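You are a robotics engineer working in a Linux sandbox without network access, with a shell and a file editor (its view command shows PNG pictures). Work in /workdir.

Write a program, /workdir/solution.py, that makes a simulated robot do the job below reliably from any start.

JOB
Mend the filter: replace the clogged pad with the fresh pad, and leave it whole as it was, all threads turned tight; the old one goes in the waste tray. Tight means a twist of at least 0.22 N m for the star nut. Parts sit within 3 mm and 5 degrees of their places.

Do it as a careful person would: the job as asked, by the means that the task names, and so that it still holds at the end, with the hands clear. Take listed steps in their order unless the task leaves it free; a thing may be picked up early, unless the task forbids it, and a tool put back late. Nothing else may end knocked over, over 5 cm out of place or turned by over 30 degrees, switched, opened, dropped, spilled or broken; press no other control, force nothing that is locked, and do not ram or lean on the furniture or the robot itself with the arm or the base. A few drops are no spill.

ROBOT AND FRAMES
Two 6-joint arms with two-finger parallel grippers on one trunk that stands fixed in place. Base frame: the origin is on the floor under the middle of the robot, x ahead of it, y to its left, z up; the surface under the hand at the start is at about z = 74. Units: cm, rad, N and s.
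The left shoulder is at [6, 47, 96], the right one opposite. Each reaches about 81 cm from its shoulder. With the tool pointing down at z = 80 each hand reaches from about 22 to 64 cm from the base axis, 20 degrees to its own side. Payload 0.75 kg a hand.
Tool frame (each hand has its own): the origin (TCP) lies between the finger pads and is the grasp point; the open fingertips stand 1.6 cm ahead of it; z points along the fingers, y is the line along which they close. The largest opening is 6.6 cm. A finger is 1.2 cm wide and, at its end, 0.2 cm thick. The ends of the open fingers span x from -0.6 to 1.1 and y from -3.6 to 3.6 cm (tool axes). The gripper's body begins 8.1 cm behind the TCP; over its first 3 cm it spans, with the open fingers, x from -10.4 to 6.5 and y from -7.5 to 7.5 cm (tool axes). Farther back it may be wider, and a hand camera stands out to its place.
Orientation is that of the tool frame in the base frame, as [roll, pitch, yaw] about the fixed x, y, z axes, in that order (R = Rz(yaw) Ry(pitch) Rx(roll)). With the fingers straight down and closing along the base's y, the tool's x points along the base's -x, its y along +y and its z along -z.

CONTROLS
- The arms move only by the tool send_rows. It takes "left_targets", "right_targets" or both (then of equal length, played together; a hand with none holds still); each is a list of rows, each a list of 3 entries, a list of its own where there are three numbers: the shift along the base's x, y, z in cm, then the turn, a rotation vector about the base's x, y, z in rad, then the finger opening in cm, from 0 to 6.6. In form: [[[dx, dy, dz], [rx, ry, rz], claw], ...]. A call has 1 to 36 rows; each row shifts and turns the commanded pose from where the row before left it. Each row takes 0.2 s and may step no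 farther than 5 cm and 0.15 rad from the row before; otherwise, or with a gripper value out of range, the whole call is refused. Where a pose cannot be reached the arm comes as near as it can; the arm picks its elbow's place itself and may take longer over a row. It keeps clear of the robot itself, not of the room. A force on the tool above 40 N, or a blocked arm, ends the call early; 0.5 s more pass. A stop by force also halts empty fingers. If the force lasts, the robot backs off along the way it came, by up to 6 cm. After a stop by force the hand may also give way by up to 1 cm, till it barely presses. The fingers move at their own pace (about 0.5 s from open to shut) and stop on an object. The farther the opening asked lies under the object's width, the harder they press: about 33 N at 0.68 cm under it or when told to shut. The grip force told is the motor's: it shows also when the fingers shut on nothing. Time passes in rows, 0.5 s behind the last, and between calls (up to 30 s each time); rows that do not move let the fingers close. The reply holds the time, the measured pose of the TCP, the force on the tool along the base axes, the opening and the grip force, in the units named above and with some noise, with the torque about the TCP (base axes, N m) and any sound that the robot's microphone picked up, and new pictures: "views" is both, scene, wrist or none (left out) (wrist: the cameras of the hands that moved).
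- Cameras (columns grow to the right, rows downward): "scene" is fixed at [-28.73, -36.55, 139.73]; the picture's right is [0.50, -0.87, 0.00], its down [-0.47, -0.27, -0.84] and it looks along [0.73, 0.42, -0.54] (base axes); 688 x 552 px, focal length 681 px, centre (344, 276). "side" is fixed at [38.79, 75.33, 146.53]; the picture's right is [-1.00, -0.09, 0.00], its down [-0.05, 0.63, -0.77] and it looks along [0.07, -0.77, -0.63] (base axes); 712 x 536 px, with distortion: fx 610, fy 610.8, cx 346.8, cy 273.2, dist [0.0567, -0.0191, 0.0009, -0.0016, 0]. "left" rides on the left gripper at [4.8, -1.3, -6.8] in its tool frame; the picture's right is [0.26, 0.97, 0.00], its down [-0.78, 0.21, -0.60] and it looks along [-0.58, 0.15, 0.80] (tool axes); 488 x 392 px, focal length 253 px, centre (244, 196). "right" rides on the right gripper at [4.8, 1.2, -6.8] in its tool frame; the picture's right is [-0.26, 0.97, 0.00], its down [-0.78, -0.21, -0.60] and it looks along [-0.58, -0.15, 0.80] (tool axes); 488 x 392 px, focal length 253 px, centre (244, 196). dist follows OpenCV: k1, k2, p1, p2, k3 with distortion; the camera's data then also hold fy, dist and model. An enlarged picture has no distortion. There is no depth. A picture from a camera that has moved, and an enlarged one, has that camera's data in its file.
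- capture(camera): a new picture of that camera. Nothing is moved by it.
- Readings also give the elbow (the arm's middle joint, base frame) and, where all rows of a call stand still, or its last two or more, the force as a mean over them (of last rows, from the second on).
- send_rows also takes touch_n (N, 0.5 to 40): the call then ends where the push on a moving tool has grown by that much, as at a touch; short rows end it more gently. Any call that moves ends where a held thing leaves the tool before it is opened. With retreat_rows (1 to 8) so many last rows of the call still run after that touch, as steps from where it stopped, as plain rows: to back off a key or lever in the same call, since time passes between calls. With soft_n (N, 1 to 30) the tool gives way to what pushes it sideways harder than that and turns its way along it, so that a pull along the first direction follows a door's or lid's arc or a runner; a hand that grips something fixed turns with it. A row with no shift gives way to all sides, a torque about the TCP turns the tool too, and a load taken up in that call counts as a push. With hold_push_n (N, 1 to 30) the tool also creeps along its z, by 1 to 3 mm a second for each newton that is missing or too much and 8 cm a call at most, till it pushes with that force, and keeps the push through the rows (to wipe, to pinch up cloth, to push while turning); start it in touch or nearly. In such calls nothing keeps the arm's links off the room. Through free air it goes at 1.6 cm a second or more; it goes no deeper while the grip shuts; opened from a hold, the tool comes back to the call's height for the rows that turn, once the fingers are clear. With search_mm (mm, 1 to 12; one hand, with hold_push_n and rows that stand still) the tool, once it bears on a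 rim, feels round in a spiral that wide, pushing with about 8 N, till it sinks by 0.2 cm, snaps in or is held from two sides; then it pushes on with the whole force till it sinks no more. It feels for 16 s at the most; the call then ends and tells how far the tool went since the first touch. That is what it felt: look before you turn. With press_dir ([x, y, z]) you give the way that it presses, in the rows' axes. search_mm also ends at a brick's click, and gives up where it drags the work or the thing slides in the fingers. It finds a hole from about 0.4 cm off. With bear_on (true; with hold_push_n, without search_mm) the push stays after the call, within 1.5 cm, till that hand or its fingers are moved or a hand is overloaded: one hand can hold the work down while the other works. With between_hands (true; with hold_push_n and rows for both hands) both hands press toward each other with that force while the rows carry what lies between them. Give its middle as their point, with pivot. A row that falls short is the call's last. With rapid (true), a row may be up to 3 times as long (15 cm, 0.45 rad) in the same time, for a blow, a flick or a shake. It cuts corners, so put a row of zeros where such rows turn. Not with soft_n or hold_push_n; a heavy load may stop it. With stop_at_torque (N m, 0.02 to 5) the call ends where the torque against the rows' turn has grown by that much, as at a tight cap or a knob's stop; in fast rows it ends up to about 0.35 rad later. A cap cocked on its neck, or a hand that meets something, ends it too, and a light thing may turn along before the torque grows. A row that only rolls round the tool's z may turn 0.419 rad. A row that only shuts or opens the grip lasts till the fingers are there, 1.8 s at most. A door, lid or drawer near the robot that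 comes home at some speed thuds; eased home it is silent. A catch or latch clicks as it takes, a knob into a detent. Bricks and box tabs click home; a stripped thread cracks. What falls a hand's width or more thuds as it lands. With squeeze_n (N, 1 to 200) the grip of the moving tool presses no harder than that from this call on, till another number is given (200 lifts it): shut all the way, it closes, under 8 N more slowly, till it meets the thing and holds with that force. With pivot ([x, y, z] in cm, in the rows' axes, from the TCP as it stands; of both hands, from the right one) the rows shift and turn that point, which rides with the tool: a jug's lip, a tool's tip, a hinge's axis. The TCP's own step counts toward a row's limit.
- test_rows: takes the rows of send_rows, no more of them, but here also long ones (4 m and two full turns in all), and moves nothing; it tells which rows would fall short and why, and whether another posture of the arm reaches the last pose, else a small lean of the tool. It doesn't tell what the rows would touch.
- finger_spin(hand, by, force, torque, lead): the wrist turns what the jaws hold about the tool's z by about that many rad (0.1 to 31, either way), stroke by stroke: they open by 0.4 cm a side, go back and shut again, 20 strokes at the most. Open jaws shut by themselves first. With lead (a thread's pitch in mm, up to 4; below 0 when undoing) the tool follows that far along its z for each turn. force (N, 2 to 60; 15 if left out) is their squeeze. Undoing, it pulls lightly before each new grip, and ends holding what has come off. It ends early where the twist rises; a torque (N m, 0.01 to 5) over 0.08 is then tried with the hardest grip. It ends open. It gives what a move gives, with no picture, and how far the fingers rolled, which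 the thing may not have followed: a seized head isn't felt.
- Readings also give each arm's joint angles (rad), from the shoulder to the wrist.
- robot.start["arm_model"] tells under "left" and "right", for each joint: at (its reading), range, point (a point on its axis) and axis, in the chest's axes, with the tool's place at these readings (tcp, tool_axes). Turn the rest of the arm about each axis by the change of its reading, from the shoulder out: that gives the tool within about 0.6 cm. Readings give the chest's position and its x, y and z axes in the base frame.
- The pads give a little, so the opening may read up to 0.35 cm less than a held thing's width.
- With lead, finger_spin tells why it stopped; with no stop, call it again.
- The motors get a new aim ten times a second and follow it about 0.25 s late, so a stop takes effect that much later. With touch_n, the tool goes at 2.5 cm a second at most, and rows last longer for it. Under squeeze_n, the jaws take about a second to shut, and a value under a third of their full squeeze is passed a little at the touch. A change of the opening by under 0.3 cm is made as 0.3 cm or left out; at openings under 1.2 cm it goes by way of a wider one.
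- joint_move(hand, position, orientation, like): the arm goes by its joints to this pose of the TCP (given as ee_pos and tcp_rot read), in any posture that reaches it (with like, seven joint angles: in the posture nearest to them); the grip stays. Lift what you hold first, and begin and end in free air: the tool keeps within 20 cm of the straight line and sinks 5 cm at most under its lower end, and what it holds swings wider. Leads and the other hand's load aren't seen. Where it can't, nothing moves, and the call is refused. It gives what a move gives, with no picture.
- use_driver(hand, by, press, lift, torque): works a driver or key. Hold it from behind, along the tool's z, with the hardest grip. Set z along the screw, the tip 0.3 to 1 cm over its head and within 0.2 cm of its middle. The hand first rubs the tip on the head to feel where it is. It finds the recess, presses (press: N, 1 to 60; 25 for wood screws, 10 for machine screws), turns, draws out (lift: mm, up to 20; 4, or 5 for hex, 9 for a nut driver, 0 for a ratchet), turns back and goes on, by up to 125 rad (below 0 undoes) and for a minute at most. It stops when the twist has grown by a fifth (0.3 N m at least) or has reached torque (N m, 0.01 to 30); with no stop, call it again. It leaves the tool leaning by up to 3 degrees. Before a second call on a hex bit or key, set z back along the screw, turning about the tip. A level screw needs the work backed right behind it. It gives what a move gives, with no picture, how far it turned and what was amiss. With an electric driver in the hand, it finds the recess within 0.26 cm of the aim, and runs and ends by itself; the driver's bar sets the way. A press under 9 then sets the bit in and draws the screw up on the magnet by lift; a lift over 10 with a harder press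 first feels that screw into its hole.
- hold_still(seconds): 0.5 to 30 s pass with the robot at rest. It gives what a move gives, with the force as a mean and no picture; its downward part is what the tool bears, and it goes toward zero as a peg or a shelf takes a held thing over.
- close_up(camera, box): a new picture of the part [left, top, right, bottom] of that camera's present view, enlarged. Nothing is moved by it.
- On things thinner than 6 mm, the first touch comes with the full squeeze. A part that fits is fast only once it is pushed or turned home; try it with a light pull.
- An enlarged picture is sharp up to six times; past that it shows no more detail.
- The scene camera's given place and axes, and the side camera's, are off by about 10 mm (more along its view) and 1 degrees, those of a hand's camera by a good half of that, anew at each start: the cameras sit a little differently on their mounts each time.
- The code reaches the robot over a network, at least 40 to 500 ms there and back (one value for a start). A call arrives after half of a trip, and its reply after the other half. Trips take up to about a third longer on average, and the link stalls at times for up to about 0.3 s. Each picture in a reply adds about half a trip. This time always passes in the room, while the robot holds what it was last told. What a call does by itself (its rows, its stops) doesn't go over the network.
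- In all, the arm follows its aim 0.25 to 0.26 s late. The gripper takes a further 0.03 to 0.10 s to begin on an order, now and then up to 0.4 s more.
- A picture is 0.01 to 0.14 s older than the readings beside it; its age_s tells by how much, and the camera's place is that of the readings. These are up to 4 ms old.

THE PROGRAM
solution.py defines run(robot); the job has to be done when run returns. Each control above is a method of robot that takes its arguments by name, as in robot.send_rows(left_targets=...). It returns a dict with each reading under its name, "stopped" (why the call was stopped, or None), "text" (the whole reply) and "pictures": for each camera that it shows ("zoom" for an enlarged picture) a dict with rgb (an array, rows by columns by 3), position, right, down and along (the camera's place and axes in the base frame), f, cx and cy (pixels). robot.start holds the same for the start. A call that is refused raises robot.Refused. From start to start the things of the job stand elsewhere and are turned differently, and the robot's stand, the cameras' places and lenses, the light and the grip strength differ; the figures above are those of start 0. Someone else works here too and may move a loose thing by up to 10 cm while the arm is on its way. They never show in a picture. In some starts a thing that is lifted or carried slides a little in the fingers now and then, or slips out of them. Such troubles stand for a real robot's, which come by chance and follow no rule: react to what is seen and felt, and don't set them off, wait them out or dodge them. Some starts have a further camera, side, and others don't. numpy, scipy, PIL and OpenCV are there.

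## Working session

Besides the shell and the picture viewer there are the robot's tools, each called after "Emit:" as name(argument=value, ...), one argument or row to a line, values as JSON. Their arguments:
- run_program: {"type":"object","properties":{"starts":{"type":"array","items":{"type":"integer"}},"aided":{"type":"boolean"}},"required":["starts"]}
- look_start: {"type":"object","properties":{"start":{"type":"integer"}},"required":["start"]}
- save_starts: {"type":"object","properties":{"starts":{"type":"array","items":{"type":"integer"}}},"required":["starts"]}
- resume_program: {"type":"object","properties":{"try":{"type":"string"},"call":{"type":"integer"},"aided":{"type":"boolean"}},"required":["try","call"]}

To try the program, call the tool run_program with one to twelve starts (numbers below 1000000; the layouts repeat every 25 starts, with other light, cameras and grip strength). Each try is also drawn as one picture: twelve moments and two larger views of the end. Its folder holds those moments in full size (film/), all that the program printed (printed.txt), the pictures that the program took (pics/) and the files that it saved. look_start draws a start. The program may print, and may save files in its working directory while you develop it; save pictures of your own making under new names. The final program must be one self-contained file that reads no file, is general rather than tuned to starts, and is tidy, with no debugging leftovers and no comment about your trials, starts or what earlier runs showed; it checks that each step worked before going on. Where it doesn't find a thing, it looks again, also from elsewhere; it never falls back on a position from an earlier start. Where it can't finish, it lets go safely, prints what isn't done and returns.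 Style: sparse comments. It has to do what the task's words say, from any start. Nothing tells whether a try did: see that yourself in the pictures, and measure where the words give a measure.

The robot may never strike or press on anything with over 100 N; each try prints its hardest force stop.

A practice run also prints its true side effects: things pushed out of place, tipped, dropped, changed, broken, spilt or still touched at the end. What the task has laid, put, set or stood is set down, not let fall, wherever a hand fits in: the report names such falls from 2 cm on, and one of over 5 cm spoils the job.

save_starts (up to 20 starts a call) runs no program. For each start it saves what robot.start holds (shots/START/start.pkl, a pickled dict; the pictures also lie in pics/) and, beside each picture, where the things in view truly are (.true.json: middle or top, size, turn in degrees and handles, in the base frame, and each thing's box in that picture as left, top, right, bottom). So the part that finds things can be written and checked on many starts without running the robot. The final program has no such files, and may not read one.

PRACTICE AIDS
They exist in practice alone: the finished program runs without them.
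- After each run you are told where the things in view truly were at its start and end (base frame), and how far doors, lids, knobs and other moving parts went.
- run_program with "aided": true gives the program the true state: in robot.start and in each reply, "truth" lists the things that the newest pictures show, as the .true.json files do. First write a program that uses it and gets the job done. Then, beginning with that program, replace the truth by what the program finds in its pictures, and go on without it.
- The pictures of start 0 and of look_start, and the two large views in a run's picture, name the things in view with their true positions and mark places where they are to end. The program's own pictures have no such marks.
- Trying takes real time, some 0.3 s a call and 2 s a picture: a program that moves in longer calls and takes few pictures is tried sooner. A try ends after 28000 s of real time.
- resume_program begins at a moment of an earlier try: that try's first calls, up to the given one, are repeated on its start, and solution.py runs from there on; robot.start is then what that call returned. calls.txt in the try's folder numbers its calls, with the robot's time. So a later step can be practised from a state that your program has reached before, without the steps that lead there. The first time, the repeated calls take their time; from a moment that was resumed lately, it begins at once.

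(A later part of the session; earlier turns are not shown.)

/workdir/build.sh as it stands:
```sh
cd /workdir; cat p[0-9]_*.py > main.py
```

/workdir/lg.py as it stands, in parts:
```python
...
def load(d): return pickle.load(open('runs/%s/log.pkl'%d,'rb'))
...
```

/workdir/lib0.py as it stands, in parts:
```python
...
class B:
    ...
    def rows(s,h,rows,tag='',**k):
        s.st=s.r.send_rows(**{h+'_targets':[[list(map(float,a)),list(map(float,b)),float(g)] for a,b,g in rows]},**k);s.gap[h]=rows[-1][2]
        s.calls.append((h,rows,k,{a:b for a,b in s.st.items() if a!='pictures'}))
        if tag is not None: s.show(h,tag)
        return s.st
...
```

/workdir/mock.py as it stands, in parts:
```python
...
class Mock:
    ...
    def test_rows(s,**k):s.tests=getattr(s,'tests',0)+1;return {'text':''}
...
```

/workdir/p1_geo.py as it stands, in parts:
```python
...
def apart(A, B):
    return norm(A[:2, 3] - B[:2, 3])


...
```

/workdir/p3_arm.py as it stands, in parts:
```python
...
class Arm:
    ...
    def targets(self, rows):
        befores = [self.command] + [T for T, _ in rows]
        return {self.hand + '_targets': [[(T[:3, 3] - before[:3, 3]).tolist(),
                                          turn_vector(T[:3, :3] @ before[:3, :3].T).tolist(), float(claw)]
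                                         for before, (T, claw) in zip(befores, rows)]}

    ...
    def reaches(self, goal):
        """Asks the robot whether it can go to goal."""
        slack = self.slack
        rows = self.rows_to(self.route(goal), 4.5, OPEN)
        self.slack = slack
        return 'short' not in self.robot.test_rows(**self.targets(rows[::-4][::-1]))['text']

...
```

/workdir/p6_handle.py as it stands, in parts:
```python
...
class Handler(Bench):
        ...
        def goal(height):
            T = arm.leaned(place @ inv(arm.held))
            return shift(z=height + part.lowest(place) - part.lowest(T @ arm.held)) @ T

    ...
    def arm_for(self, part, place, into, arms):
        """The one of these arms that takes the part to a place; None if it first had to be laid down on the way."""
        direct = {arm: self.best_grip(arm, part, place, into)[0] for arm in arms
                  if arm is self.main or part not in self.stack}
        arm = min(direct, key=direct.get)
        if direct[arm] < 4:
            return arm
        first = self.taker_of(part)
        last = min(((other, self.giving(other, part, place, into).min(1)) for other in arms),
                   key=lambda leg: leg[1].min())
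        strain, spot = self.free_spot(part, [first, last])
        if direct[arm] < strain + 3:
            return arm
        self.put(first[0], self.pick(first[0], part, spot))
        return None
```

Emit:
run_program(
  starts=[27,34,49,41,48,35,38,42,11,15,18,20],
  aided=true,
)

```text
start 27: the program ran to its end; ended at 1295 s after 891 calls; force stops 0; side effects: none; picture: runs/018_start27/film.png
truly, at the start (base frame, cm): filter foot middle [46.4, 10.3, 79.7], turned -78.0 degrees; fresh pad middle [21.8, -4.8, 74.4], turned 153.0 degrees; collector plate middle [46.4, 10.3, 79.1], turned -78.0 degrees; feed plate middle [46.4, 10.3, 80.5], turned -78.0 degrees; coarse pad middle [46.4, 10.3, 81.6], turned -78.0 degrees; head plate middle [46.4, 10.3, 83.9], turned -78.0 degrees; star nut middle [45.4, 15.0, 84.6], turned -78.0 degrees; star nut middle [47.5, 5.7, 84.6], turned -78.0 degrees; clogged pad middle [46.4, 10.3, 77.9], turned -78.0 degrees; scrap top [47.1, -17.2, 74.4], turned 93.0 degrees; waste tray middle [47.1, -17.2, 75.4], turned 93.0 degrees
truly, at the end (base frame, cm): filter foot middle [45.4, 11.3, 79.7], turned -78.0 degrees; fresh pad middle [45.3, 11.3, 77.9], turned -78.0 degrees; collector plate middle [45.3, 11.3, 79.1], turned -78.0 degrees; feed plate middle [45.3, 11.3, 80.5], turned -78.0 degrees; coarse pad middle [45.5, 11.4, 81.6], turned -77.0 degrees; head plate middle [45.3, 11.3, 83.9], turned -78.0 degrees; star nut middle [44.4, 15.9, 84.6], turned 63.0 degrees; star nut middle [46.4, 6.6, 84.6], turned -137.0 degrees; clogged pad middle [47.2, -17.2, 74.8], turned -88.0 degrees; scrap top [47.1, -17.2, 74.4], turned 93.0 degrees; waste tray middle [47.1, -17.2, 75.4], turned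 93.0 degrees
clogged pad is not where it should be. | The filter has the fresh pad and tight nuts;

start 34: the program ran to its end; ended at 1336 s after 845 calls; force stops 0; side effects: none; picture: runs/018_start34/film.png
truly, at the start (base frame, cm): filter foot middle [36.6, 5.8, 79.7], turned -148.0 degrees; fresh pad middle [23.3, -21.5, 74.4], turned -113.0 degrees; collector plate middle [36.6, 5.8, 79.1], turned -148.0 degrees; feed plate middle [36.6, 5.8, 80.5], turned -148.0 degrees; coarse pad middle [36.6, 5.8, 81.6], turned -148.0 degrees; head plate middle [36.6, 5.8, 83.9], turned -148.0 degrees; star nut middle [40.6, 8.3, 84.6], turned -148.0 degrees; star nut middle [32.5, 3.3, 84.6], turned -148.0 degrees; clogged pad middle [36.6, 5.8, 77.9], turned -148.0 degrees; scrap top [52.0, -20.0, 74.4], turned -90.0 degrees; waste tray middle [52.0, -20.0, 75.4], turned -90.0 degrees
truly, at the end (base frame, cm): filter foot middle [36.5, 5.8, 79.7], turned -148.0 degrees; fresh pad middle [36.5, 5.9, 77.9], turned -148.0 degrees; collector plate middle [36.5, 5.6, 79.1], turned -148.0 degrees; feed plate middle [36.4, 5.8, 80.5], turned -148.0 degrees; coarse pad middle [36.6, 5.8, 81.6], turned -148.0 degrees; head plate middle [36.6, 5.8, 83.9], turned -148.0 degrees; star nut middle [40.6, 8.3, 84.6], turned -145.0 degrees; star nut middle [32.5, 3.3, 84.6], turned -142.0 degrees; clogged pad middle [52.0, -20.1, 74.8], turned 90.0 degrees; scrap top [52.0, -20.0, 74.4], turned -90.0 degrees; waste tray middle [52.0, -20.0, 75.4], turned -90.0 degrees
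coarse pad is not where it should be. | The filter has the fresh pad and tight nuts;

start 49: the program ran to its end; ended at 1136 s after 869 calls; force stops 0; side effects: none; picture: runs/018_start49/film.png
truly, at the start (base frame, cm): filter foot middle [37.2, 6.5, 79.7], turned -96.0 degrees; fresh pad middle [25.0, -16.5, 74.4], turned -79.0 degrees; collector plate middle [37.2, 6.5, 79.1], turned -96.0 degrees; feed plate middle [37.2, 6.5, 80.5], turned -96.0 degrees; coarse pad middle [37.2, 6.5, 81.6], turned -96.0 degrees; head plate middle [37.2, 6.5, 83.9], turned -96.0 degrees; star nut middle [37.6, 11.3, 84.6], turned -96.0 degrees; star nut middle [36.7, 1.7, 84.6], turned -96.0 degrees; clogged pad middle [37.2, 6.5, 77.9], turned -96.0 degrees; scrap top [52.0, -20.0, 74.4], turned -90.0 degrees; waste tray middle [52.0, -20.0, 75.4], turned -90.0 degrees
truly, at the end (base frame, cm): filter foot middle [37.1, 6.5, 79.7], turned -96.0 degrees; fresh pad middle [37.2, 6.5, 77.9], turned -96.0 degrees; collector plate middle [37.1, 6.5, 79.1], turned -96.0 degrees; feed plate middle [37.2, 6.4, 80.5], turned -96.0 degrees; coarse pad middle [37.2, 6.5, 81.6], turned -96.0 degrees; head plate middle [37.2, 6.4, 83.9], turned -96.0 degrees; star nut middle [37.6, 11.3, 84.6], turned -45.0 degrees; star nut middle [36.7, 1.7, 84.6], turned -103.0 degrees; clogged pad middle [51.9, -20.1, 74.8], turned 90.0 degrees; scrap top [52.0, -20.0, 74.4], turned -90.0 degrees; waste tray middle [52.0, -20.0, 75.4], turned -90.0 degrees
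The filter has the fresh pad and tight nuts;

start 41: the program ran to its end; ended at 4934 s after 14843 calls; force stops 0; side effects: none; picture: runs/018_start41/film.png
truly, at the start (base frame, cm): filter foot middle [54.9, 25.8, 79.7], turned -56.0 degrees; fresh pad middle [36.4, -2.5, 74.4], turned -56.0 degrees; collector plate middle [54.9, 25.8, 79.1], turned -56.0 degrees; feed plate middle [54.9, 25.8, 80.5], turned -56.0 degrees; coarse pad middle [54.9, 25.8, 81.6], turned -56.0 degrees; head plate middle [54.9, 25.8, 83.9], turned -56.0 degrees; star nut middle [52.2, 29.8, 84.6], turned -56.0 degrees; star nut middle [57.6, 21.9, 84.6], turned -56.0 degrees; clogged pad middle [54.9, 25.8, 77.9], turned -56.0 degrees; scrap top [52.0, -2.8, 74.4], turned -98.0 degrees; waste tray middle [52.0, -2.8, 75.4], turned -98.0 degrees
truly, at the end (base frame, cm): filter foot middle [54.9, 25.8, 79.7], turned -56.0 degrees; fresh pad middle [36.4, -2.5, 74.4], turned -56.0 degrees; collector plate middle [34.1, 45.2, 74.7], turned 0.0 degrees; feed plate middle [33.0, 14.7, 74.7], turned 0.0 degrees; coarse pad middle [33.9, 34.8, 74.4], turned 0.0 degrees; head plate middle [49.6, 44.8, 75.8], turned 0.0 degrees; star nut middle [39.2, 25.2, 75.1], turned 56.0 degrees; star nut middle [45.0, 16.9, 75.1], turned 66.0 degrees; clogged pad middle [26.8, -9.1, 74.4], turned -90.0 degrees; scrap top [52.0, -2.8, 74.4], turned -98.0 degrees
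fingers did not get round the clogged pad. | fingers did not get round the clogged pad. | Giving up: it makes no headway. | Not done: the clogged pad is not in the waste

start 48: the program ran to its end; ended at 1399 s after 876 calls; force stops 0; side effects: none; picture: runs/018_start48/film.png
truly, at the start (base frame, cm): filter foot middle [45.9, 26.0, 79.7], turned -24.0 degrees; fresh pad middle [41.6, 4.0, 74.4], turned -99.0 degrees; collector plate middle [45.9, 26.0, 79.1], turned -24.0 degrees; feed plate middle [45.9, 26.0, 80.5], turned -24.0 degrees; coarse pad middle [45.9, 26.0, 81.6], turned -24.0 degrees; head plate middle [45.9, 26.0, 83.9], turned -24.0 degrees; star nut middle [41.5, 28.0, 84.6], turned -24.0 degrees; star nut middle [50.3, 24.1, 84.6], turned -24.0 degrees; clogged pad middle [45.9, 26.0, 77.9], turned -24.0 degrees; scrap top [36.5, -12.7, 74.4], turned -179.0 degrees; waste tray middle [36.5, -12.7, 75.4], turned -179.0 degrees
truly, at the end (base frame, cm): filter foot middle [45.9, 26.0, 79.7], turned -24.0 degrees; fresh pad middle [45.9, 26.0, 77.9], turned -24.0 degrees; collector plate middle [46.0, 26.1, 79.1], turned -24.0 degrees; feed plate middle [45.9, 26.0, 80.5], turned -24.0 degrees; coarse pad middle [46.0, 26.0, 81.6], turned -24.0 degrees; head plate middle [46.0, 26.0, 83.9], turned -24.0 degrees; star nut middle [41.5, 28.0, 84.6], turned 85.0 degrees; star nut middle [50.3, 24.1, 84.6], turned 28.0 degrees; clogged pad middle [36.9, -12.8, 74.8], turned -178.0 degrees; scrap top [36.5, -12.9, 74.4], turned -178.0 degrees; waste tray middle [36.5, -12.9, 75.4], turned -178.0 degrees
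The filter has the fresh pad and tight nuts;

start 35: the program ran to its end; ended at 4120 s after 4351 calls; force stops 0; side effects: none; picture: runs/018_start35/film.png
truly, at the start (base frame, cm): filter foot middle [45.2, 2.1, 79.7], turned -107.0 degrees; fresh pad middle [39.1, -22.6, 74.4], turned 155.0 degrees; collector plate middle [45.2, 2.1, 79.1], turned -107.0 degrees; feed plate middle [45.2, 2.1, 80.5], turned -107.0 degrees; coarse pad middle [45.2, 2.1, 81.6], turned -107.0 degrees; head plate middle [45.2, 2.1, 83.9], turned -107.0 degrees; star nut middle [46.6, 6.7, 84.6], turned -107.0 degrees; star nut middle [43.8, -2.5, 84.6], turned -107.0 degrees; clogged pad middle [45.2, 2.1, 77.9], turned -107.0 degrees; scrap top [57.0, -25.0, 74.4], turned -90.0 degrees; waste tray middle [57.0, -25.0, 75.4], turned -90.0 degrees
truly, at the end (base frame, cm): filter foot middle [42.8, 4.8, 79.7], turned -106.0 degrees; fresh pad middle [42.9, 4.7, 77.9], turned -106.0 degrees; collector plate middle [42.9, 4.8, 79.1], turned -106.0 degrees; feed plate middle [42.8, 4.9, 80.5], turned -106.0 degrees; coarse pad middle [43.0, 4.9, 81.6], turned -106.0 degrees; head plate middle [42.9, 4.9, 83.9], turned -106.0 degrees; star nut middle [44.2, 9.4, 84.6], turned 2.0 degrees; star nut middle [41.5, 0.2, 84.6], turned 23.0 degrees; clogged pad middle [57.0, -25.2, 74.8], turned -90.0 degrees; scrap top [57.0, -25.0, 74.4], turned -90.0 degrees; waste tray middle [57.0, -25.0, 75.4], turned -90.0 degrees
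fingers did not close on the coarse pad. | fingers did not close on the coarse pad. | waste tray is not where it should be. | clogged pad does not sit in the fingers as it | waste tray is not where it should be. | Trying again: something lies in the way of th | fresh pad slip. | The filter has the fresh pad and tight nuts;

start 38: the program ran to its end; ended at 5527 s after 8169 calls; force stops 0; side effects: none; picture: runs/018_start38/film.png
truly, at the start (base frame, cm): filter foot middle [46.3, 3.4, 79.7], turned -111.0 degrees; fresh pad middle [28.4, -8.5, 74.4], turned 124.0 degrees; collector plate middle [46.3, 3.4, 79.1], turned -111.0 degrees; feed plate middle [46.3, 3.4, 80.5], turned -111.0 degrees; coarse pad middle [46.3, 3.4, 81.6], turned -111.0 degrees; head plate middle [46.3, 3.4, 83.9], turned -111.0 degrees; star nut middle [48.0, 7.8, 84.6], turned -111.0 degrees; star nut middle [44.6, -1.1, 84.6], turned -111.0 degrees; clogged pad middle [46.3, 3.4, 77.9], turned -111.0 degrees; scrap top [54.8, -17.2, 74.4], turned 11.0 degrees; waste tray middle [54.8, -17.2, 75.4], turned 11.0 degrees
truly, at the end (base frame, cm): filter foot middle [43.5, 6.0, 79.7], turned -111.0 degrees; fresh pad middle [43.5, 5.9, 77.9], turned 70.0 degrees; collector plate middle [43.5, 5.9, 79.1], turned -110.0 degrees; feed plate middle [43.4, 6.0, 80.5], turned -110.0 degrees; coarse pad middle [43.4, 6.0, 81.6], turned -111.0 degrees; head plate middle [43.6, 6.0, 83.9], turned -111.0 degrees; star nut middle [45.2, 10.5, 84.6], turned 178.0 degrees; star nut middle [41.8, 1.5, 84.6], turned 43.0 degrees; clogged pad middle [54.9, -17.3, 74.8], turned -169.0 degrees; scrap top [54.8, -17.2, 74.4], turned 10.0 degrees; waste tray middle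 [54.8, -17.2, 75.4], turned 10.0 degrees
clogged pad slip. | clogged pad slip. | clogged pad slip. | fresh pad slip. | The filter has the fresh pad and tight nuts;

start 42: the program ran to its end; ended at 10184 s after 14687 calls; force stops 0; side effects: none; picture: runs/018_start42/film.png
truly, at the start (base frame, cm): filter foot middle [46.4, 5.7, 79.7], turned -107.0 degrees; fresh pad middle [27.1, -20.0, 74.4], turned 137.0 degrees; collector plate middle [46.4, 5.7, 79.1], turned -107.0 degrees; feed plate middle [46.4, 5.7, 80.5], turned -107.0 degrees; coarse pad middle [46.4, 5.7, 81.6], turned -107.0 degrees; head plate middle [46.4, 5.7, 83.9], turned -107.0 degrees; star nut middle [47.8, 10.3, 84.6], turned -107.0 degrees; star nut middle [45.0, 1.1, 84.6], turned -107.0 degrees; clogged pad middle [46.4, 5.7, 77.9], turned -107.0 degrees; scrap top [52.0, -30.0, 74.4], turned -90.0 degrees; waste tray middle [52.0, -30.0, 75.4], turned -90.0 degrees
truly, at the end (base frame, cm): filter foot middle [45.1, 7.1, 79.7], turned -106.0 degrees; fresh pad middle [27.1, -20.0, 74.4], turned 137.0 degrees; collector plate middle [51.0, 44.9, 74.7], turned 0.0 degrees; feed plate middle [34.8, 37.3, 74.7], turned 0.0 degrees; coarse pad middle [50.9, 35.0, 74.4], turned 0.0 degrees; head plate middle [34.4, 27.5, 75.8], turned 0.0 degrees; star nut middle [34.4, 17.3, 75.1], turned -37.0 degrees; star nut middle [46.4, 24.9, 75.1], turned 98.0 degrees; clogged pad middle [28.0, 1.5, 74.4], turned -91.0 degrees; scrap top [52.0, -30.0, 74.4], turned -90.0 degrees; waste tray middle [52.0, -30.0, 75.4], turned -90.0 degrees
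Giving up: it makes no headway. | Not done: the clogged pad is not in the waste

start 11: the program ran to its end; ended at 1272 s after 795 calls; force stops 0; side effects: none; picture: runs/018_start11/film.png
truly, at the start (base frame, cm): filter foot middle [45.3, 11.2, 79.7], turned -101.0 degrees; fresh pad middle [45.1, -33.4, 74.4], turned -36.0 degrees; collector plate middle [45.3, 11.2, 79.1], turned -101.0 degrees; feed plate middle [45.3, 11.2, 80.5], turned -101.0 degrees; coarse pad middle [45.3, 11.2, 81.6], turned -101.0 degrees; head plate middle [45.3, 11.2, 83.9], turned -101.0 degrees; star nut middle [46.1, 15.9, 84.6], turned -101.0 degrees; star nut middle [44.4, 6.5, 84.6], turned -101.0 degrees; clogged pad middle [45.3, 11.2, 77.9], turned -101.0 degrees; scrap top [51.7, -16.2, 74.4], turned 94.0 degrees; waste tray middle [51.7, -16.2, 75.4], turned 94.0 degrees
truly, at the end (base frame, cm): filter foot middle [45.2, 11.2, 79.7], turned -101.0 degrees; fresh pad middle [45.1, 11.2, 77.9], turned 79.0 degrees; collector plate middle [45.2, 11.1, 79.1], turned -101.0 degrees; feed plate middle [45.1, 11.3, 80.5], turned -101.0 degrees; coarse pad middle [45.1, 11.2, 81.6], turned -101.0 degrees; head plate middle [45.2, 11.2, 83.9], turned -101.0 degrees; star nut middle [46.1, 15.9, 84.6], turned -35.0 degrees; star nut middle [44.2, 6.5, 84.6], turned -36.0 degrees; clogged pad middle [51.5, -16.4, 74.8], turned -86.0 degrees; scrap top [51.7, -16.2, 74.4], turned 94.0 degrees; waste tray middle [51.7, -16.2, 75.4], turned 94.0 degrees
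coarse pad is not where it should be. | The filter has the fresh pad and tight nuts;

start 15: the program ran to its end; ended at 1270 s after 806 calls; force stops 0; side effects: none; picture: runs/018_start15/film.png
truly, at the start (base frame, cm): filter foot middle [47.9, 12.3, 79.7], turned -125.0 degrees; fresh pad middle [50.4, -7.5, 74.4], turned 167.0 degrees; collector plate middle [47.9, 12.3, 79.1], turned -125.0 degrees; feed plate middle [47.9, 12.3, 80.5], turned -125.0 degrees; coarse pad middle [47.9, 12.3, 81.6], turned -125.0 degrees; head plate middle [47.9, 12.3, 83.9], turned -125.0 degrees; star nut middle [50.7, 16.2, 84.6], turned -125.0 degrees; star nut middle [45.1, 8.3, 84.6], turned -125.0 degrees; clogged pad middle [47.9, 12.3, 77.9], turned -125.0 degrees; scrap top [41.3, -25.4, 74.4], turned 172.0 degrees; waste tray middle [41.3, -25.4, 75.4], turned 172.0 degrees
truly, at the end (base frame, cm): filter foot middle [47.4, 12.6, 79.7], turned -126.0 degrees; fresh pad middle [47.4, 12.4, 77.9], turned -126.0 degrees; collector plate middle [47.4, 12.5, 79.1], turned -126.0 degrees; feed plate middle [47.4, 12.5, 80.5], turned -126.0 degrees; coarse pad middle [47.3, 12.5, 81.6], turned -126.0 degrees; head plate middle [47.3, 12.5, 83.9], turned -126.0 degrees; star nut middle [50.2, 16.4, 84.6], turned -16.0 degrees; star nut middle [44.6, 8.7, 84.6], turned -35.0 degrees; clogged pad middle [41.3, -25.6, 74.8], turned 172.0 degrees; scrap top [41.3, -25.4, 74.4], turned 172.0 degrees; waste tray middle [41.3, -25.4, 75.4], turned 172.0 degrees
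fingers did not get round the feed plate. | The filter has the fresh pad and tight nuts;

start 18: the program ran to its end; ended at 1110 s after 720 calls; force stops 0; side effects: none; picture: runs/018_start18/film.png
truly, at the start (base frame, cm): filter foot middle [48.0, 20.0, 79.7], turned -28.0 degrees; fresh pad middle [32.7, -22.6, 74.4], turned -101.0 degrees; collector plate middle [48.0, 20.0, 79.1], turned -28.0 degrees; feed plate middle [48.0, 20.0, 80.5], turned -28.0 degrees; coarse pad middle [48.0, 20.0, 81.6], turned -28.0 degrees; head plate middle [48.0, 20.0, 83.9], turned -28.0 degrees; star nut middle [43.8, 22.3, 84.6], turned -28.0 degrees; star nut middle [52.2, 17.8, 84.6], turned -28.0 degrees; clogged pad middle [48.0, 20.0, 77.9], turned -28.0 degrees; scrap top [52.0, -20.0, 74.4], turned -90.0 degrees; waste tray middle [52.0, -20.0, 75.4], turned -90.0 degrees
truly, at the end (base frame, cm): filter foot middle [47.9, 20.1, 79.7], turned -28.0 degrees; fresh pad middle [47.9, 20.0, 77.9], turned -29.0 degrees; collector plate middle [47.9, 20.1, 79.1], turned -28.0 degrees; feed plate middle [47.9, 20.1, 80.5], turned -28.0 degrees; coarse pad middle [47.9, 20.1, 81.6], turned -28.0 degrees; head plate middle [47.9, 20.2, 83.9], turned -28.0 degrees; star nut middle [43.7, 22.4, 84.6], turned 96.0 degrees; star nut middle [52.2, 17.8, 84.6], turned 157.0 degrees; clogged pad middle [52.2, -20.1, 74.8], turned -91.0 degrees; scrap top [52.0, -20.0, 74.4], turned -90.0 degrees; waste tray middle [52.0, -20.0, 75.4], turned -90.0 degrees
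The filter has the fresh pad and tight nuts;

start 20: the program ran to its end; ended at 1236 s after 980 calls; force stops 0; side effects: none; picture: runs/018_start20/film.png
truly, at the start (base frame, cm): filter foot middle [41.5, 10.4, 79.7], turned -23.0 degrees; fresh pad middle [33.9, -13.1, 74.4], turned 167.0 degrees; collector plate middle [41.5, 10.4, 79.1], turned -23.0 degrees; feed plate middle [41.5, 10.4, 80.5], turned -23.0 degrees; coarse pad middle [41.5, 10.4, 81.6], turned -23.0 degrees; head plate middle [41.5, 10.4, 83.9], turned -23.0 degrees; star nut middle [37.1, 12.3, 84.6], turned -23.0 degrees; star nut middle [45.9, 8.6, 84.6], turned -23.0 degrees; clogged pad middle [41.5, 10.4, 77.9], turned -23.0 degrees; scrap top [55.5, -17.2, 74.4], turned 144.0 degrees; waste tray middle [55.5, -17.2, 75.4], turned 144.0 degrees
truly, at the end (base frame, cm): filter foot middle [41.5, 10.9, 79.7], turned -21.0 degrees; fresh pad middle [41.4, 10.8, 77.9], turned -21.0 degrees; collector plate middle [41.4, 10.8, 79.1], turned -21.0 degrees; feed plate middle [41.5, 10.8, 80.5], turned -21.0 degrees; coarse pad middle [41.5, 10.7, 81.6], turned -21.0 degrees; head plate middle [41.4, 10.9, 83.9], turned -21.0 degrees; star nut middle [37.0, 12.6, 84.6], turned 104.0 degrees; star nut middle [45.9, 9.1, 84.6], turned 48.0 degrees; clogged pad middle [55.5, -17.2, 74.8], turned 144.0 degrees; scrap top [55.5, -17.2, 74.4], turned 144.0 degrees
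star nut slip. | head plate slip. | The filter has the fresh pad and tight nuts;
```

```bash
cd /workdir && for s in 41 42; do echo == $s; grep -v 'fit#' runs/018_start$s/trace.txt | awk '/discard/{f=1} f' | grep -v '^lift\|^put\|^       ' | head -24 | cut -c1-200; done; python3 - <<'E'
import pickle,collections,re
for s in (42,41,35,38,49,20):
    st,log=pickle.load(open(f'runs/018_start{s}/log.pkl','rb'))
    c=collections.Counter((list(k)[0],re.sub(r'[-\d.]+','#',r['text'])[:260]) for n,k,r in log if n=='test_rows')
    print(s)
    for k,v in c.most_common(5):print('  ',v,k)
E
```

```text
== 41
discard c252
pick c252 left clogged pad [28. -8. 74.]
discard c280
pick c348 left clogged pad [28. -8. 74.]
discard c387
pick c455 left clogged pad [28. -8. 74.]
discard c490
pick c558 left clogged pad [28. -8. 74.]
discard c596
pick c664 left clogged pad [28. -8. 74.]
discard c700
pick c768 left clogged pad [28. -8. 74.]
discard c804
pick c872 left clogged pad [28. -8. 74.]
discard c908
pick c976 left clogged pad [28. -8. 74.]
discard c1015
pick c1083 left clogged pad [28. -8. 74.]
discard c1119
pick c1187 left clogged pad [28. -8. 74.]
discard c1222
pick c1290 left clogged pad [28. -8. 74.]
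discard c1326
pick c1394 left clogged pad [28. -8. 74.]
== 42
discard c284
pick c284 left clogged pad [28.  2. 74.]
discard c317
pick c371 left clogged pad [28.  2. 74.]
discard c418
pick c474 left clogged pad [28.  2. 74.]
discard c521
pick c577 left clogged pad [28.  2. 74.]
discard c624
pick c684 left clogged pad [28.  2. 74.]
discard c734
pick c788 left clogged pad [28.  2. 74.]
discard c834
pick c896 left clogged pad [28.  2. 74.]
discard c947
pick c1003 left clogged pad [28.  2. 74.]
discard c1049
pick c1109 left clogged pad [28.  2. 74.]
discard c1159
pick c1215 left clogged pad [28.  2. 74.]
discard c1260
pick c1316 left clogged pad [28.  2. 74.]
discard c1362
pick c1416 left clogged pad [28.  2. 74.]
42
   8570 ('left_targets', 'every row is in reach')
   2254 ('right_targets', 'right hand would fall short: row #, #, # (row #: the arm would meet the other arm; short by # cm and # rad; no clear posture reaches the last pose from here; it does with the tool turned by [#, #, #] rad about the base axes)')
   804 ('right_targets', 'right hand would fall short: row #, #, # (row #: the arm would meet the other arm; short by # cm and # rad; no clear posture reaches the last pose from here)')
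   278 ('right_targets', 'right hand would fall short: row #, #, #, # (row #: the arm would meet the other arm; short by # cm and # rad; no clear posture reaches the last pose from here)')
   278 ('right_targets', 'right hand would fall short: row #, # (row #: the arm would meet the other arm; short by # cm and # rad; no clear posture reaches the last pose from here; it does with the tool turned by [#, #, #] rad about the base axes)')
41
   5567 ('left_targets', 'every row is in reach')
   3034 ('right_targets', 'right hand would fall short: row #, #, # (row #: the arm would meet the other arm; short by # cm and # rad; no clear posture reaches the last pose from here; it does with the tool turned by [#, #, #] rad about the base axes)')
   1896 ('right_targets', 'right hand would fall short: row #, #, #, # (row #: the arm would meet the other arm; short by # cm and # rad; no clear posture reaches the last pose from here)')
   1162 ('right_targets', 'right hand would fall short: row #, #, #, # (row #: the arm would meet the other arm; short by # cm and # rad; no clear posture reaches the last pose from here; it does with the tool turned by [#, #, #] rad about the base axes)')
   300 ('right_targets', 'right hand would fall short: row #, #, # (row #: the arm would meet the other arm; short by # cm and # rad; no clear posture reaches the last pose from here)')
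35
   1449 ('right_targets', 'every row is in reach')
   822 ('left_targets', 'left hand would fall short: row #, #, # (row #: the arm would meet the other arm; short by # cm and # rad; no clear posture reaches the last pose from here; it does with the tool turned by [#, #, #] rad about the base axes)')
   240 ('left_targets', 'left hand would fall short: row #, #, #, # (row #: the arm would meet the other arm; short by # cm and # rad; no clear posture reaches the last pose from here)')
   138 ('left_targets', 'left hand would fall short: row #, #, # (row #: the arm would meet the other arm; short by # cm and # rad; no clear posture reaches the last pose from here)')
   120 ('left_targets', 'every row is in reach')
38
   3386 ('left_targets', 'every row is in reach')
   938 ('right_targets', 'every row is in reach')
   600 ('left_targets', 'left hand would fall short: row #, #, # (row #: the arm would meet the other arm; short by # cm and # rad; no clear posture reaches the last pose from here; it does with the tool turned by [#, #, #] rad about the base axes)')
   484 ('right_targets', 'right hand would fall short: row #, #, # (row #: the arm would meet the other arm; short by # cm and # rad; no clear posture reaches the last pose from here; it does with the tool turned by [#, #, #] rad about the base axes)')
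   264 ('left_targets', 'left hand would fall short: row #, #, #, # (row #: the arm would meet the other arm; short by # cm and # rad; no clear posture reaches the last pose from here)')
49
   57 ('right_targets', 'every row is in reach')
   43 ('right_targets', "right hand would fall short: row # (row #: the arm would meet the robot's body; short by # cm and # rad; no clear posture reaches the last pose from here; it does with the tool turned by [#, #, #] rad about the base axes)")
   18 ('left_targets', 'every row is in reach')
   14 ('left_targets', "left hand would fall short: row # (row #: the arm would meet the robot's body; short by # cm and # rad; no clear posture reaches the last pose from here; it does with the tool turned by [#, #, #] rad about the base axes)")
   10 ('left_targets', 'left hand would fall short: row #, # (row #: the arm would meet the other arm; short by # cm and # rad; no clear posture reaches the last pose from here; it does with the tool turned by [#, #, #] rad about the base axes)')
20
   160 ('left_targets', 'every row is in reach')
   34 ('right_targets', 'every row is in reach')
   9 ('left_targets', 'left hand would fall short: row #, #, # (row #: the arm would meet the other arm; short by # cm and # rad; no clear posture reaches the last pose from here; it does with the tool turned by [#, #, #] rad about the base axes)')
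   7 ('right_targets', 'right hand would fall short: row #, #, # (row #: the arm would meet the other arm; short by # cm and # rad; no clear posture reaches the last pose from here; it does with the tool turned by [#, #, #] rad about the base axes)')
   4 ('right_targets', "right hand would fall short: row # (row #: the arm would meet the robot's body; short by # cm and # rad; no clear posture reaches the last pose from here; it does with the tool turned by [#, #, #] rad about the base axes)")
```

```bash
cd /workdir && python3 - <<'E'
s=open('p3_arm.py').read()
s=s.replace('''        """Asks the robot whether it can go to goal."""''','''        """Asks the robot whether it can go to goal, once the other arm is out of the way."""''')
s=s.replace('''        return 'short' not in self.robot.test_rows(**self.targets(rows[::-4][::-1]))['text']''','''        answer = self.robot.test_rows(**self.targets(rows[::-4][::-1]))['text']
        return 'short' not in answer or 'other arm' in answer''')
open('p3_arm.py','w').write(s)
s=open('p6_handle.py').read()
s=s.replace("        if direct[arm] < strain + 3:\n","        if direct[arm] < strain + 3 or apart(spot, part.pose) < 2 and not self.missed:\n")
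open('p6_handle.py','w').write(s)
E
sh build.sh; grep -n -B9 -A2 "^Trying" runs/018_start35/trace.txt | grep -v '^[0-9]*-       ' | cut -c1-170 | head -90; echo; grep -n -B7 -A14 "^Trying" runs/018_start15/trace.txt | cut -c1-170
```

```text
156-  fit#135 c242 spot filter q0.62 s53 v0.98 [ 0.7 -0.3 -0. ] [-0.01  0.05 -0.02] 
157-  fit#136 c242 spot filter q0.62 s53 v0.98 [ 0.7 -0.3 -0. ] [-0.01  0.05 -0.02] 
158-  fit#137 c242 spot filter q0.62 s52 v0.98 [ 0.8 -0.2 -1.2] [-0.13 -0.07 -0.05] 
159-  fit#138 c242 spot filter q0.51 s30 v0.87 [ 0.6 -1.1 -1.3] [-0.05 -0.11 -0.17] 
160-  fit#139 c242 spot filter q0.35 s9 v0.96 [ 0.4  0.4 -1.1] [-0.1   0.02 -0.22] 
161-  fit#140 c242 spot filter q0.31 s1 v0.75 [-1.3  0.1 -1. ] [-0.24  0.77  0.09] 
162-  fit#141 c242 spot filter q0.53 s37 v0.98 [ 1.4 -0.4 -8.6] [-0.36 -1.5  -0.05] 
163-  fit#142 c242 spot filter q0.41 s13 v0.77 [ 0.8  0.2 -1.2] [ 0.21 -0.18 -0.13] 
164-  fit#143 c244 sight coarse pad q0.70 s51 v0.97 [-0.2  0.   0.2] [0.08 0.2  0.06] 
165:Trying again: the fingers did not close on the coarse pad.
166-recover c247
167-   !! c247 None []
--
179-  fit#144 c255 spot filter q0.62 s49 v0.95 [ 0.7 -0.3  0. ] [ 0.07  0.14 -0.09] 
180-  fit#145 c255 spot filter q0.62 s49 v0.95 [ 0.7 -0.3  0. ] [ 0.07  0.14 -0.09] 
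181-  fit#146 c255 spot filter q0.62 s50 v0.95 [ 0.8 -0.3 -1.1] [-0.05  0.02 -0.14] 
182-  fit#147 c255 spot filter q0.51 s27 v0.78 [ 0.6 -2.  -1.3] [ 0.18 -0.03 -0.21] 
183-  fit#148 c255 spot filter q0.35 s8 v0.97 [0.8 0.4 2.8] [ 0.17  0.08 -0.2 ] 
184-  fit#149 c255 spot filter q0.35 s7 v0.76 [-1.5  0.2 -0.9] [-0.14  0.58  0.07] 
185-  fit#150 c255 spot filter q0.41 s12 v0.73 [ 0.8  0.1 -1.1] [ 0.23  0.4  -0.16] 
186-  fit#151 c255 spot filter q0.20 s-15 v0.96 [ 0.4 -0.6  3.3] [-0.31 -0.29 -0.05] 
187-  fit#152 c257 sight coarse pad q0.73 s53 v0.96 [ 0.  -0.2  0.2] [0.07 0.17 0.15] 
188:Trying again: the fingers did not close on the coarse pad.
189-recover c262
190-   !! c262 None []
--
229-discard c318
230-  fit#172 c320 spot waste tray q0.27 s-2 v0.87 [ 0.1 -0.1  0.4] [-0.61 -0.28 -0.03] 
231-  fit#173 c320 spot waste tray q0.27 s-2 v0.87 [ 0.1 -0.1  0.4] [-0.61 -0.28 -0.03] 
232-  fit#174 c320 spot waste tray q0.38 s7 v0.77 [0.  0.4 2.8] [0.2  0.48 0.16] 
233-  fit#175 c320 spot waste tray q0.21 s-7 v0.70 [0.5 0.3 1.8] [ 0.2  -0.23 -0.01] 
234-  fit#176 c320 spot waste tray q0.36 s6 v0.75 [-0.6  0.2  3. ] [-0.2   0.37  0.11] 
235-  fit#177 c320 spot waste tray q0.39 s5 v0.43 [ 0.  -0.  -1.4] [-0.13 -0.19  0.04] 
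236-  fit#178 c320 spot waste tray q0.34 s4 v0.77 [-0.4  0.2 -4.9] [-0.26 -0.28  0.11] TINT
237-  fit#179 c320 spot waste tray q0.13 s-16 v0.83 [0.2 0.2 1.5] [ 0.29 -0.02  0.08] 
238:Trying again: the waste tray is not where it should be.
239-recover c320
240-   !! c320 None []
--
284-  fit#211 c335 spot waste tray q0.43 s8 v0.46 [ 0. -0. -1.] [ 0.02  0.04 -0.02] 
285-pick c335 left clogged pad [43.3  7.3 74.5] waste tray
286-  fit#212 c337 spot filter q0.65 s50 v0.98 [-0.7  0.  -0.1] [0.01 0.04 0.07] 
287-  fit#213 c339 sight clogged pad q0.75 s38 v0.96 [-0.2 -0.1 -0.1] [0.05 0.07 0.03] 
288-lift c343 left
289-  fit#214 c345 sight_load clogged pad q0.86 s41 v0.85 [-0.9  0.1 -0.2] [ 0.02 -0.13  0.03] 
290-put c345 left [43.3  7.3 74.5] waste tray
291-  fit#215 c347 sight_load clogged pad q0.15 s-11 v0.86 [ 0.2 -2.5 -0.5] [ 0.19 -0.03  0.2 ] TINT
292-  fit#216 c347 sight_load clogged pad q0.20 s-7 v0.82 [ 1.  -8.1 -0. ] [-0.23  0.09  0.48] TINT
293:Trying again: the clogged pad does not sit in the fingers as it should.
294-recover c347
295-   !! c347 None []
--
317-discard c366
318-  fit#224 c368 spot waste tray q0.46 s16 v0.84 [-0.3  0.2 -0. ] [-0.87  0.02  0.07] 
319-  fit#225 c368 spot waste tray q0.46 s16 v0.84 [-0.3  0.2 -0. ] [-0.87  0.02  0.07] 
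320-  fit#226 c368 spot waste tray q0.46 s16 v0.84 [-0.4  0.4  2.9] [0.25 0.09 0.18] 
321-  fit#227 c368 spot waste tray q0.46 s13 v0.77 [-0.6  0.2  3. ] [-0.51 -0.1   0.14] 
322-  fit#228 c368 spot waste tray q0.47 s12 v0.66 [-0.8 -0.3 -0.8] [-0.58  0.47  0.12] 
323-  fit#229 c368 spot waste tray q0.46 s13 v0.77 [-0.8  0.5  7. ] [0.5  0.59 0.12] 
324-  fit#230 c368 spot waste tray q0.33 s3 v0.95 [-0.9  0.1 -1. ] [0.69 0.03 0.06] TINT
325-  fit#231 c368 spot waste tray q0.40 s6 v0.45 [ 0.4 -0.1 -1. ] [ 0.02 -0.85 -0.01] 
326:Trying again: the waste tray is not where it should be.
327-recover c368
328-   !! c368 None []
--
380-discard c418
381-pick c480 left clogged pad [28.  2. 74.]
382-  fit#268 c482 spot clogged pad q0.85 s36 v1.00 [ 0.7  0.5 -0.1] [-0.15 -0.08 -0.05] 
383-  fit#269 c518 sight clogged pad q0.88 s53 v0.96 [-0.2  0.3  0.1] [0.09 0.12 0.05] 
384-lift c523 left
385-  fit#270 c525 sight_load clogged pad q0.87 s43 v0.85 [-0.4  0.4 -0.1] [ 0.07 -0.02 -0.02] 
386-put c525 left [28.  2. 74.]
387-  fit#271 c527 sight_load clogged pad q0.05 s-19 v0.85 [-0.   0.4 -0.6] [-0.09  0.05  0.02] TINT
388-  fit#272 c527 sight_load clogged pad q0.38 s7 v0.92 [-8.8 16.3  1.6] [-0.1  -0.02 -1.09] 
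389:Trying again: something lies in the way of the clogged pad.
390-recover c529
391-   !! c529 None []
--
689-  fit#441 c3790 sight_load fresh pad q0.65 s41 v0.90 [-0.4  0.3  0.2] [0.03 0.06 0.01] 
690-put c3790 right [28.  2. 74.]
691-  fit#442 c3792 sight_load fresh pad q0.65 s42 v0.90 [-0.2 -0.   0. ] [0. 0. 0.] 
692-pick c3843 right fresh pad [28.  2. 74.]
693-  fit#443 c3845 spot fresh pad q0.76 s46 v1.00 [ 0.4  0.2 -0.1] [-0.1   0.11 -0.02] 
694-  fit#444 c3873 sight fresh pad q0.71 s50 v0.93 [-0.3  0.3  0.1] [-0.04  0.05 -0.  ] 
695-lift c3877 right
696-  fit#445 c3879 sight_load fresh pad q0.65 s41 v0.89 [-0.3  0.2  0.1] [0.04 0.01 0.01] 
697-put c3879 right [28.  2. 74.]
698:Trying again: the fresh pad slipped out of the fingers.
699-recover c3880
700-   !! c3880 stopped in row 15 (right hand): the held thing left the tool; the commanded pose is now the measured one []

235-sight_studs c449
236-  fit#179 c451 sight filter q0.69 s65 v0.93 [-0.   0.1  0.3] [ 0.01  0.01 -0.09] 
237-  fit#180 c451 refine_studs - q0.76 s10 v1.00 [ 0.  -0.  -0.2] [-0.02 -0.01  0.02] 
238-  fit#181 c451 sight collector plate q0.80 s37 v1.00 [ 0.1  0.1 -0.1] [-0.03  0.05 -0.07] 
239-pick c451 left feed plate [47.6 13.1 79.7] filter
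240-  fit#182 c453 spot feed plate q0.89 s36 v1.00 [ 0.  -0.4  0.2] [ 0.14 -0.06 -0.24] 
241-  fit#183 c455 sight feed plate q0.92 s58 v1.00 [ 0.1 -0.4 -0.1] [-0.11  0.04  0.08] 
242:Trying again: the fingers did not get round the feed plate.
243-recover c456
244-   !! c456 None []
245-       filter foot [47.7, 12.4, 79.7] -125.0 0
246-       fresh pad [47.7, 12.3, 77.9] -126.0 0
247-       collector plate [47.7, 12.4, 79.1] -126.0 0
248-       feed plate [48.6, 47.5, 74.7] -1.0 0
249-       coarse pad [44.4, 37.5, 74.4] -2.0 0
250-       head plate [38.0, 27.4, 75.8] -1.0 0
251-       star nut [36.2, 17.4, 75.1] -58.0 0
252-       star nut [52.4, 29.3, 75.1] 73.0 0
253-       clogged pad [41.3, -25.6, 74.8] 172.0 0
254-       waste tray [41.3, -25.4, 75.4] 172.0 0
255-sight_studs c461
256-  fit#184 c463 sight filter q0.67 s63 v0.92 [0.  0.1 0.2] [ 0.02  0.03 -0.02] 
```

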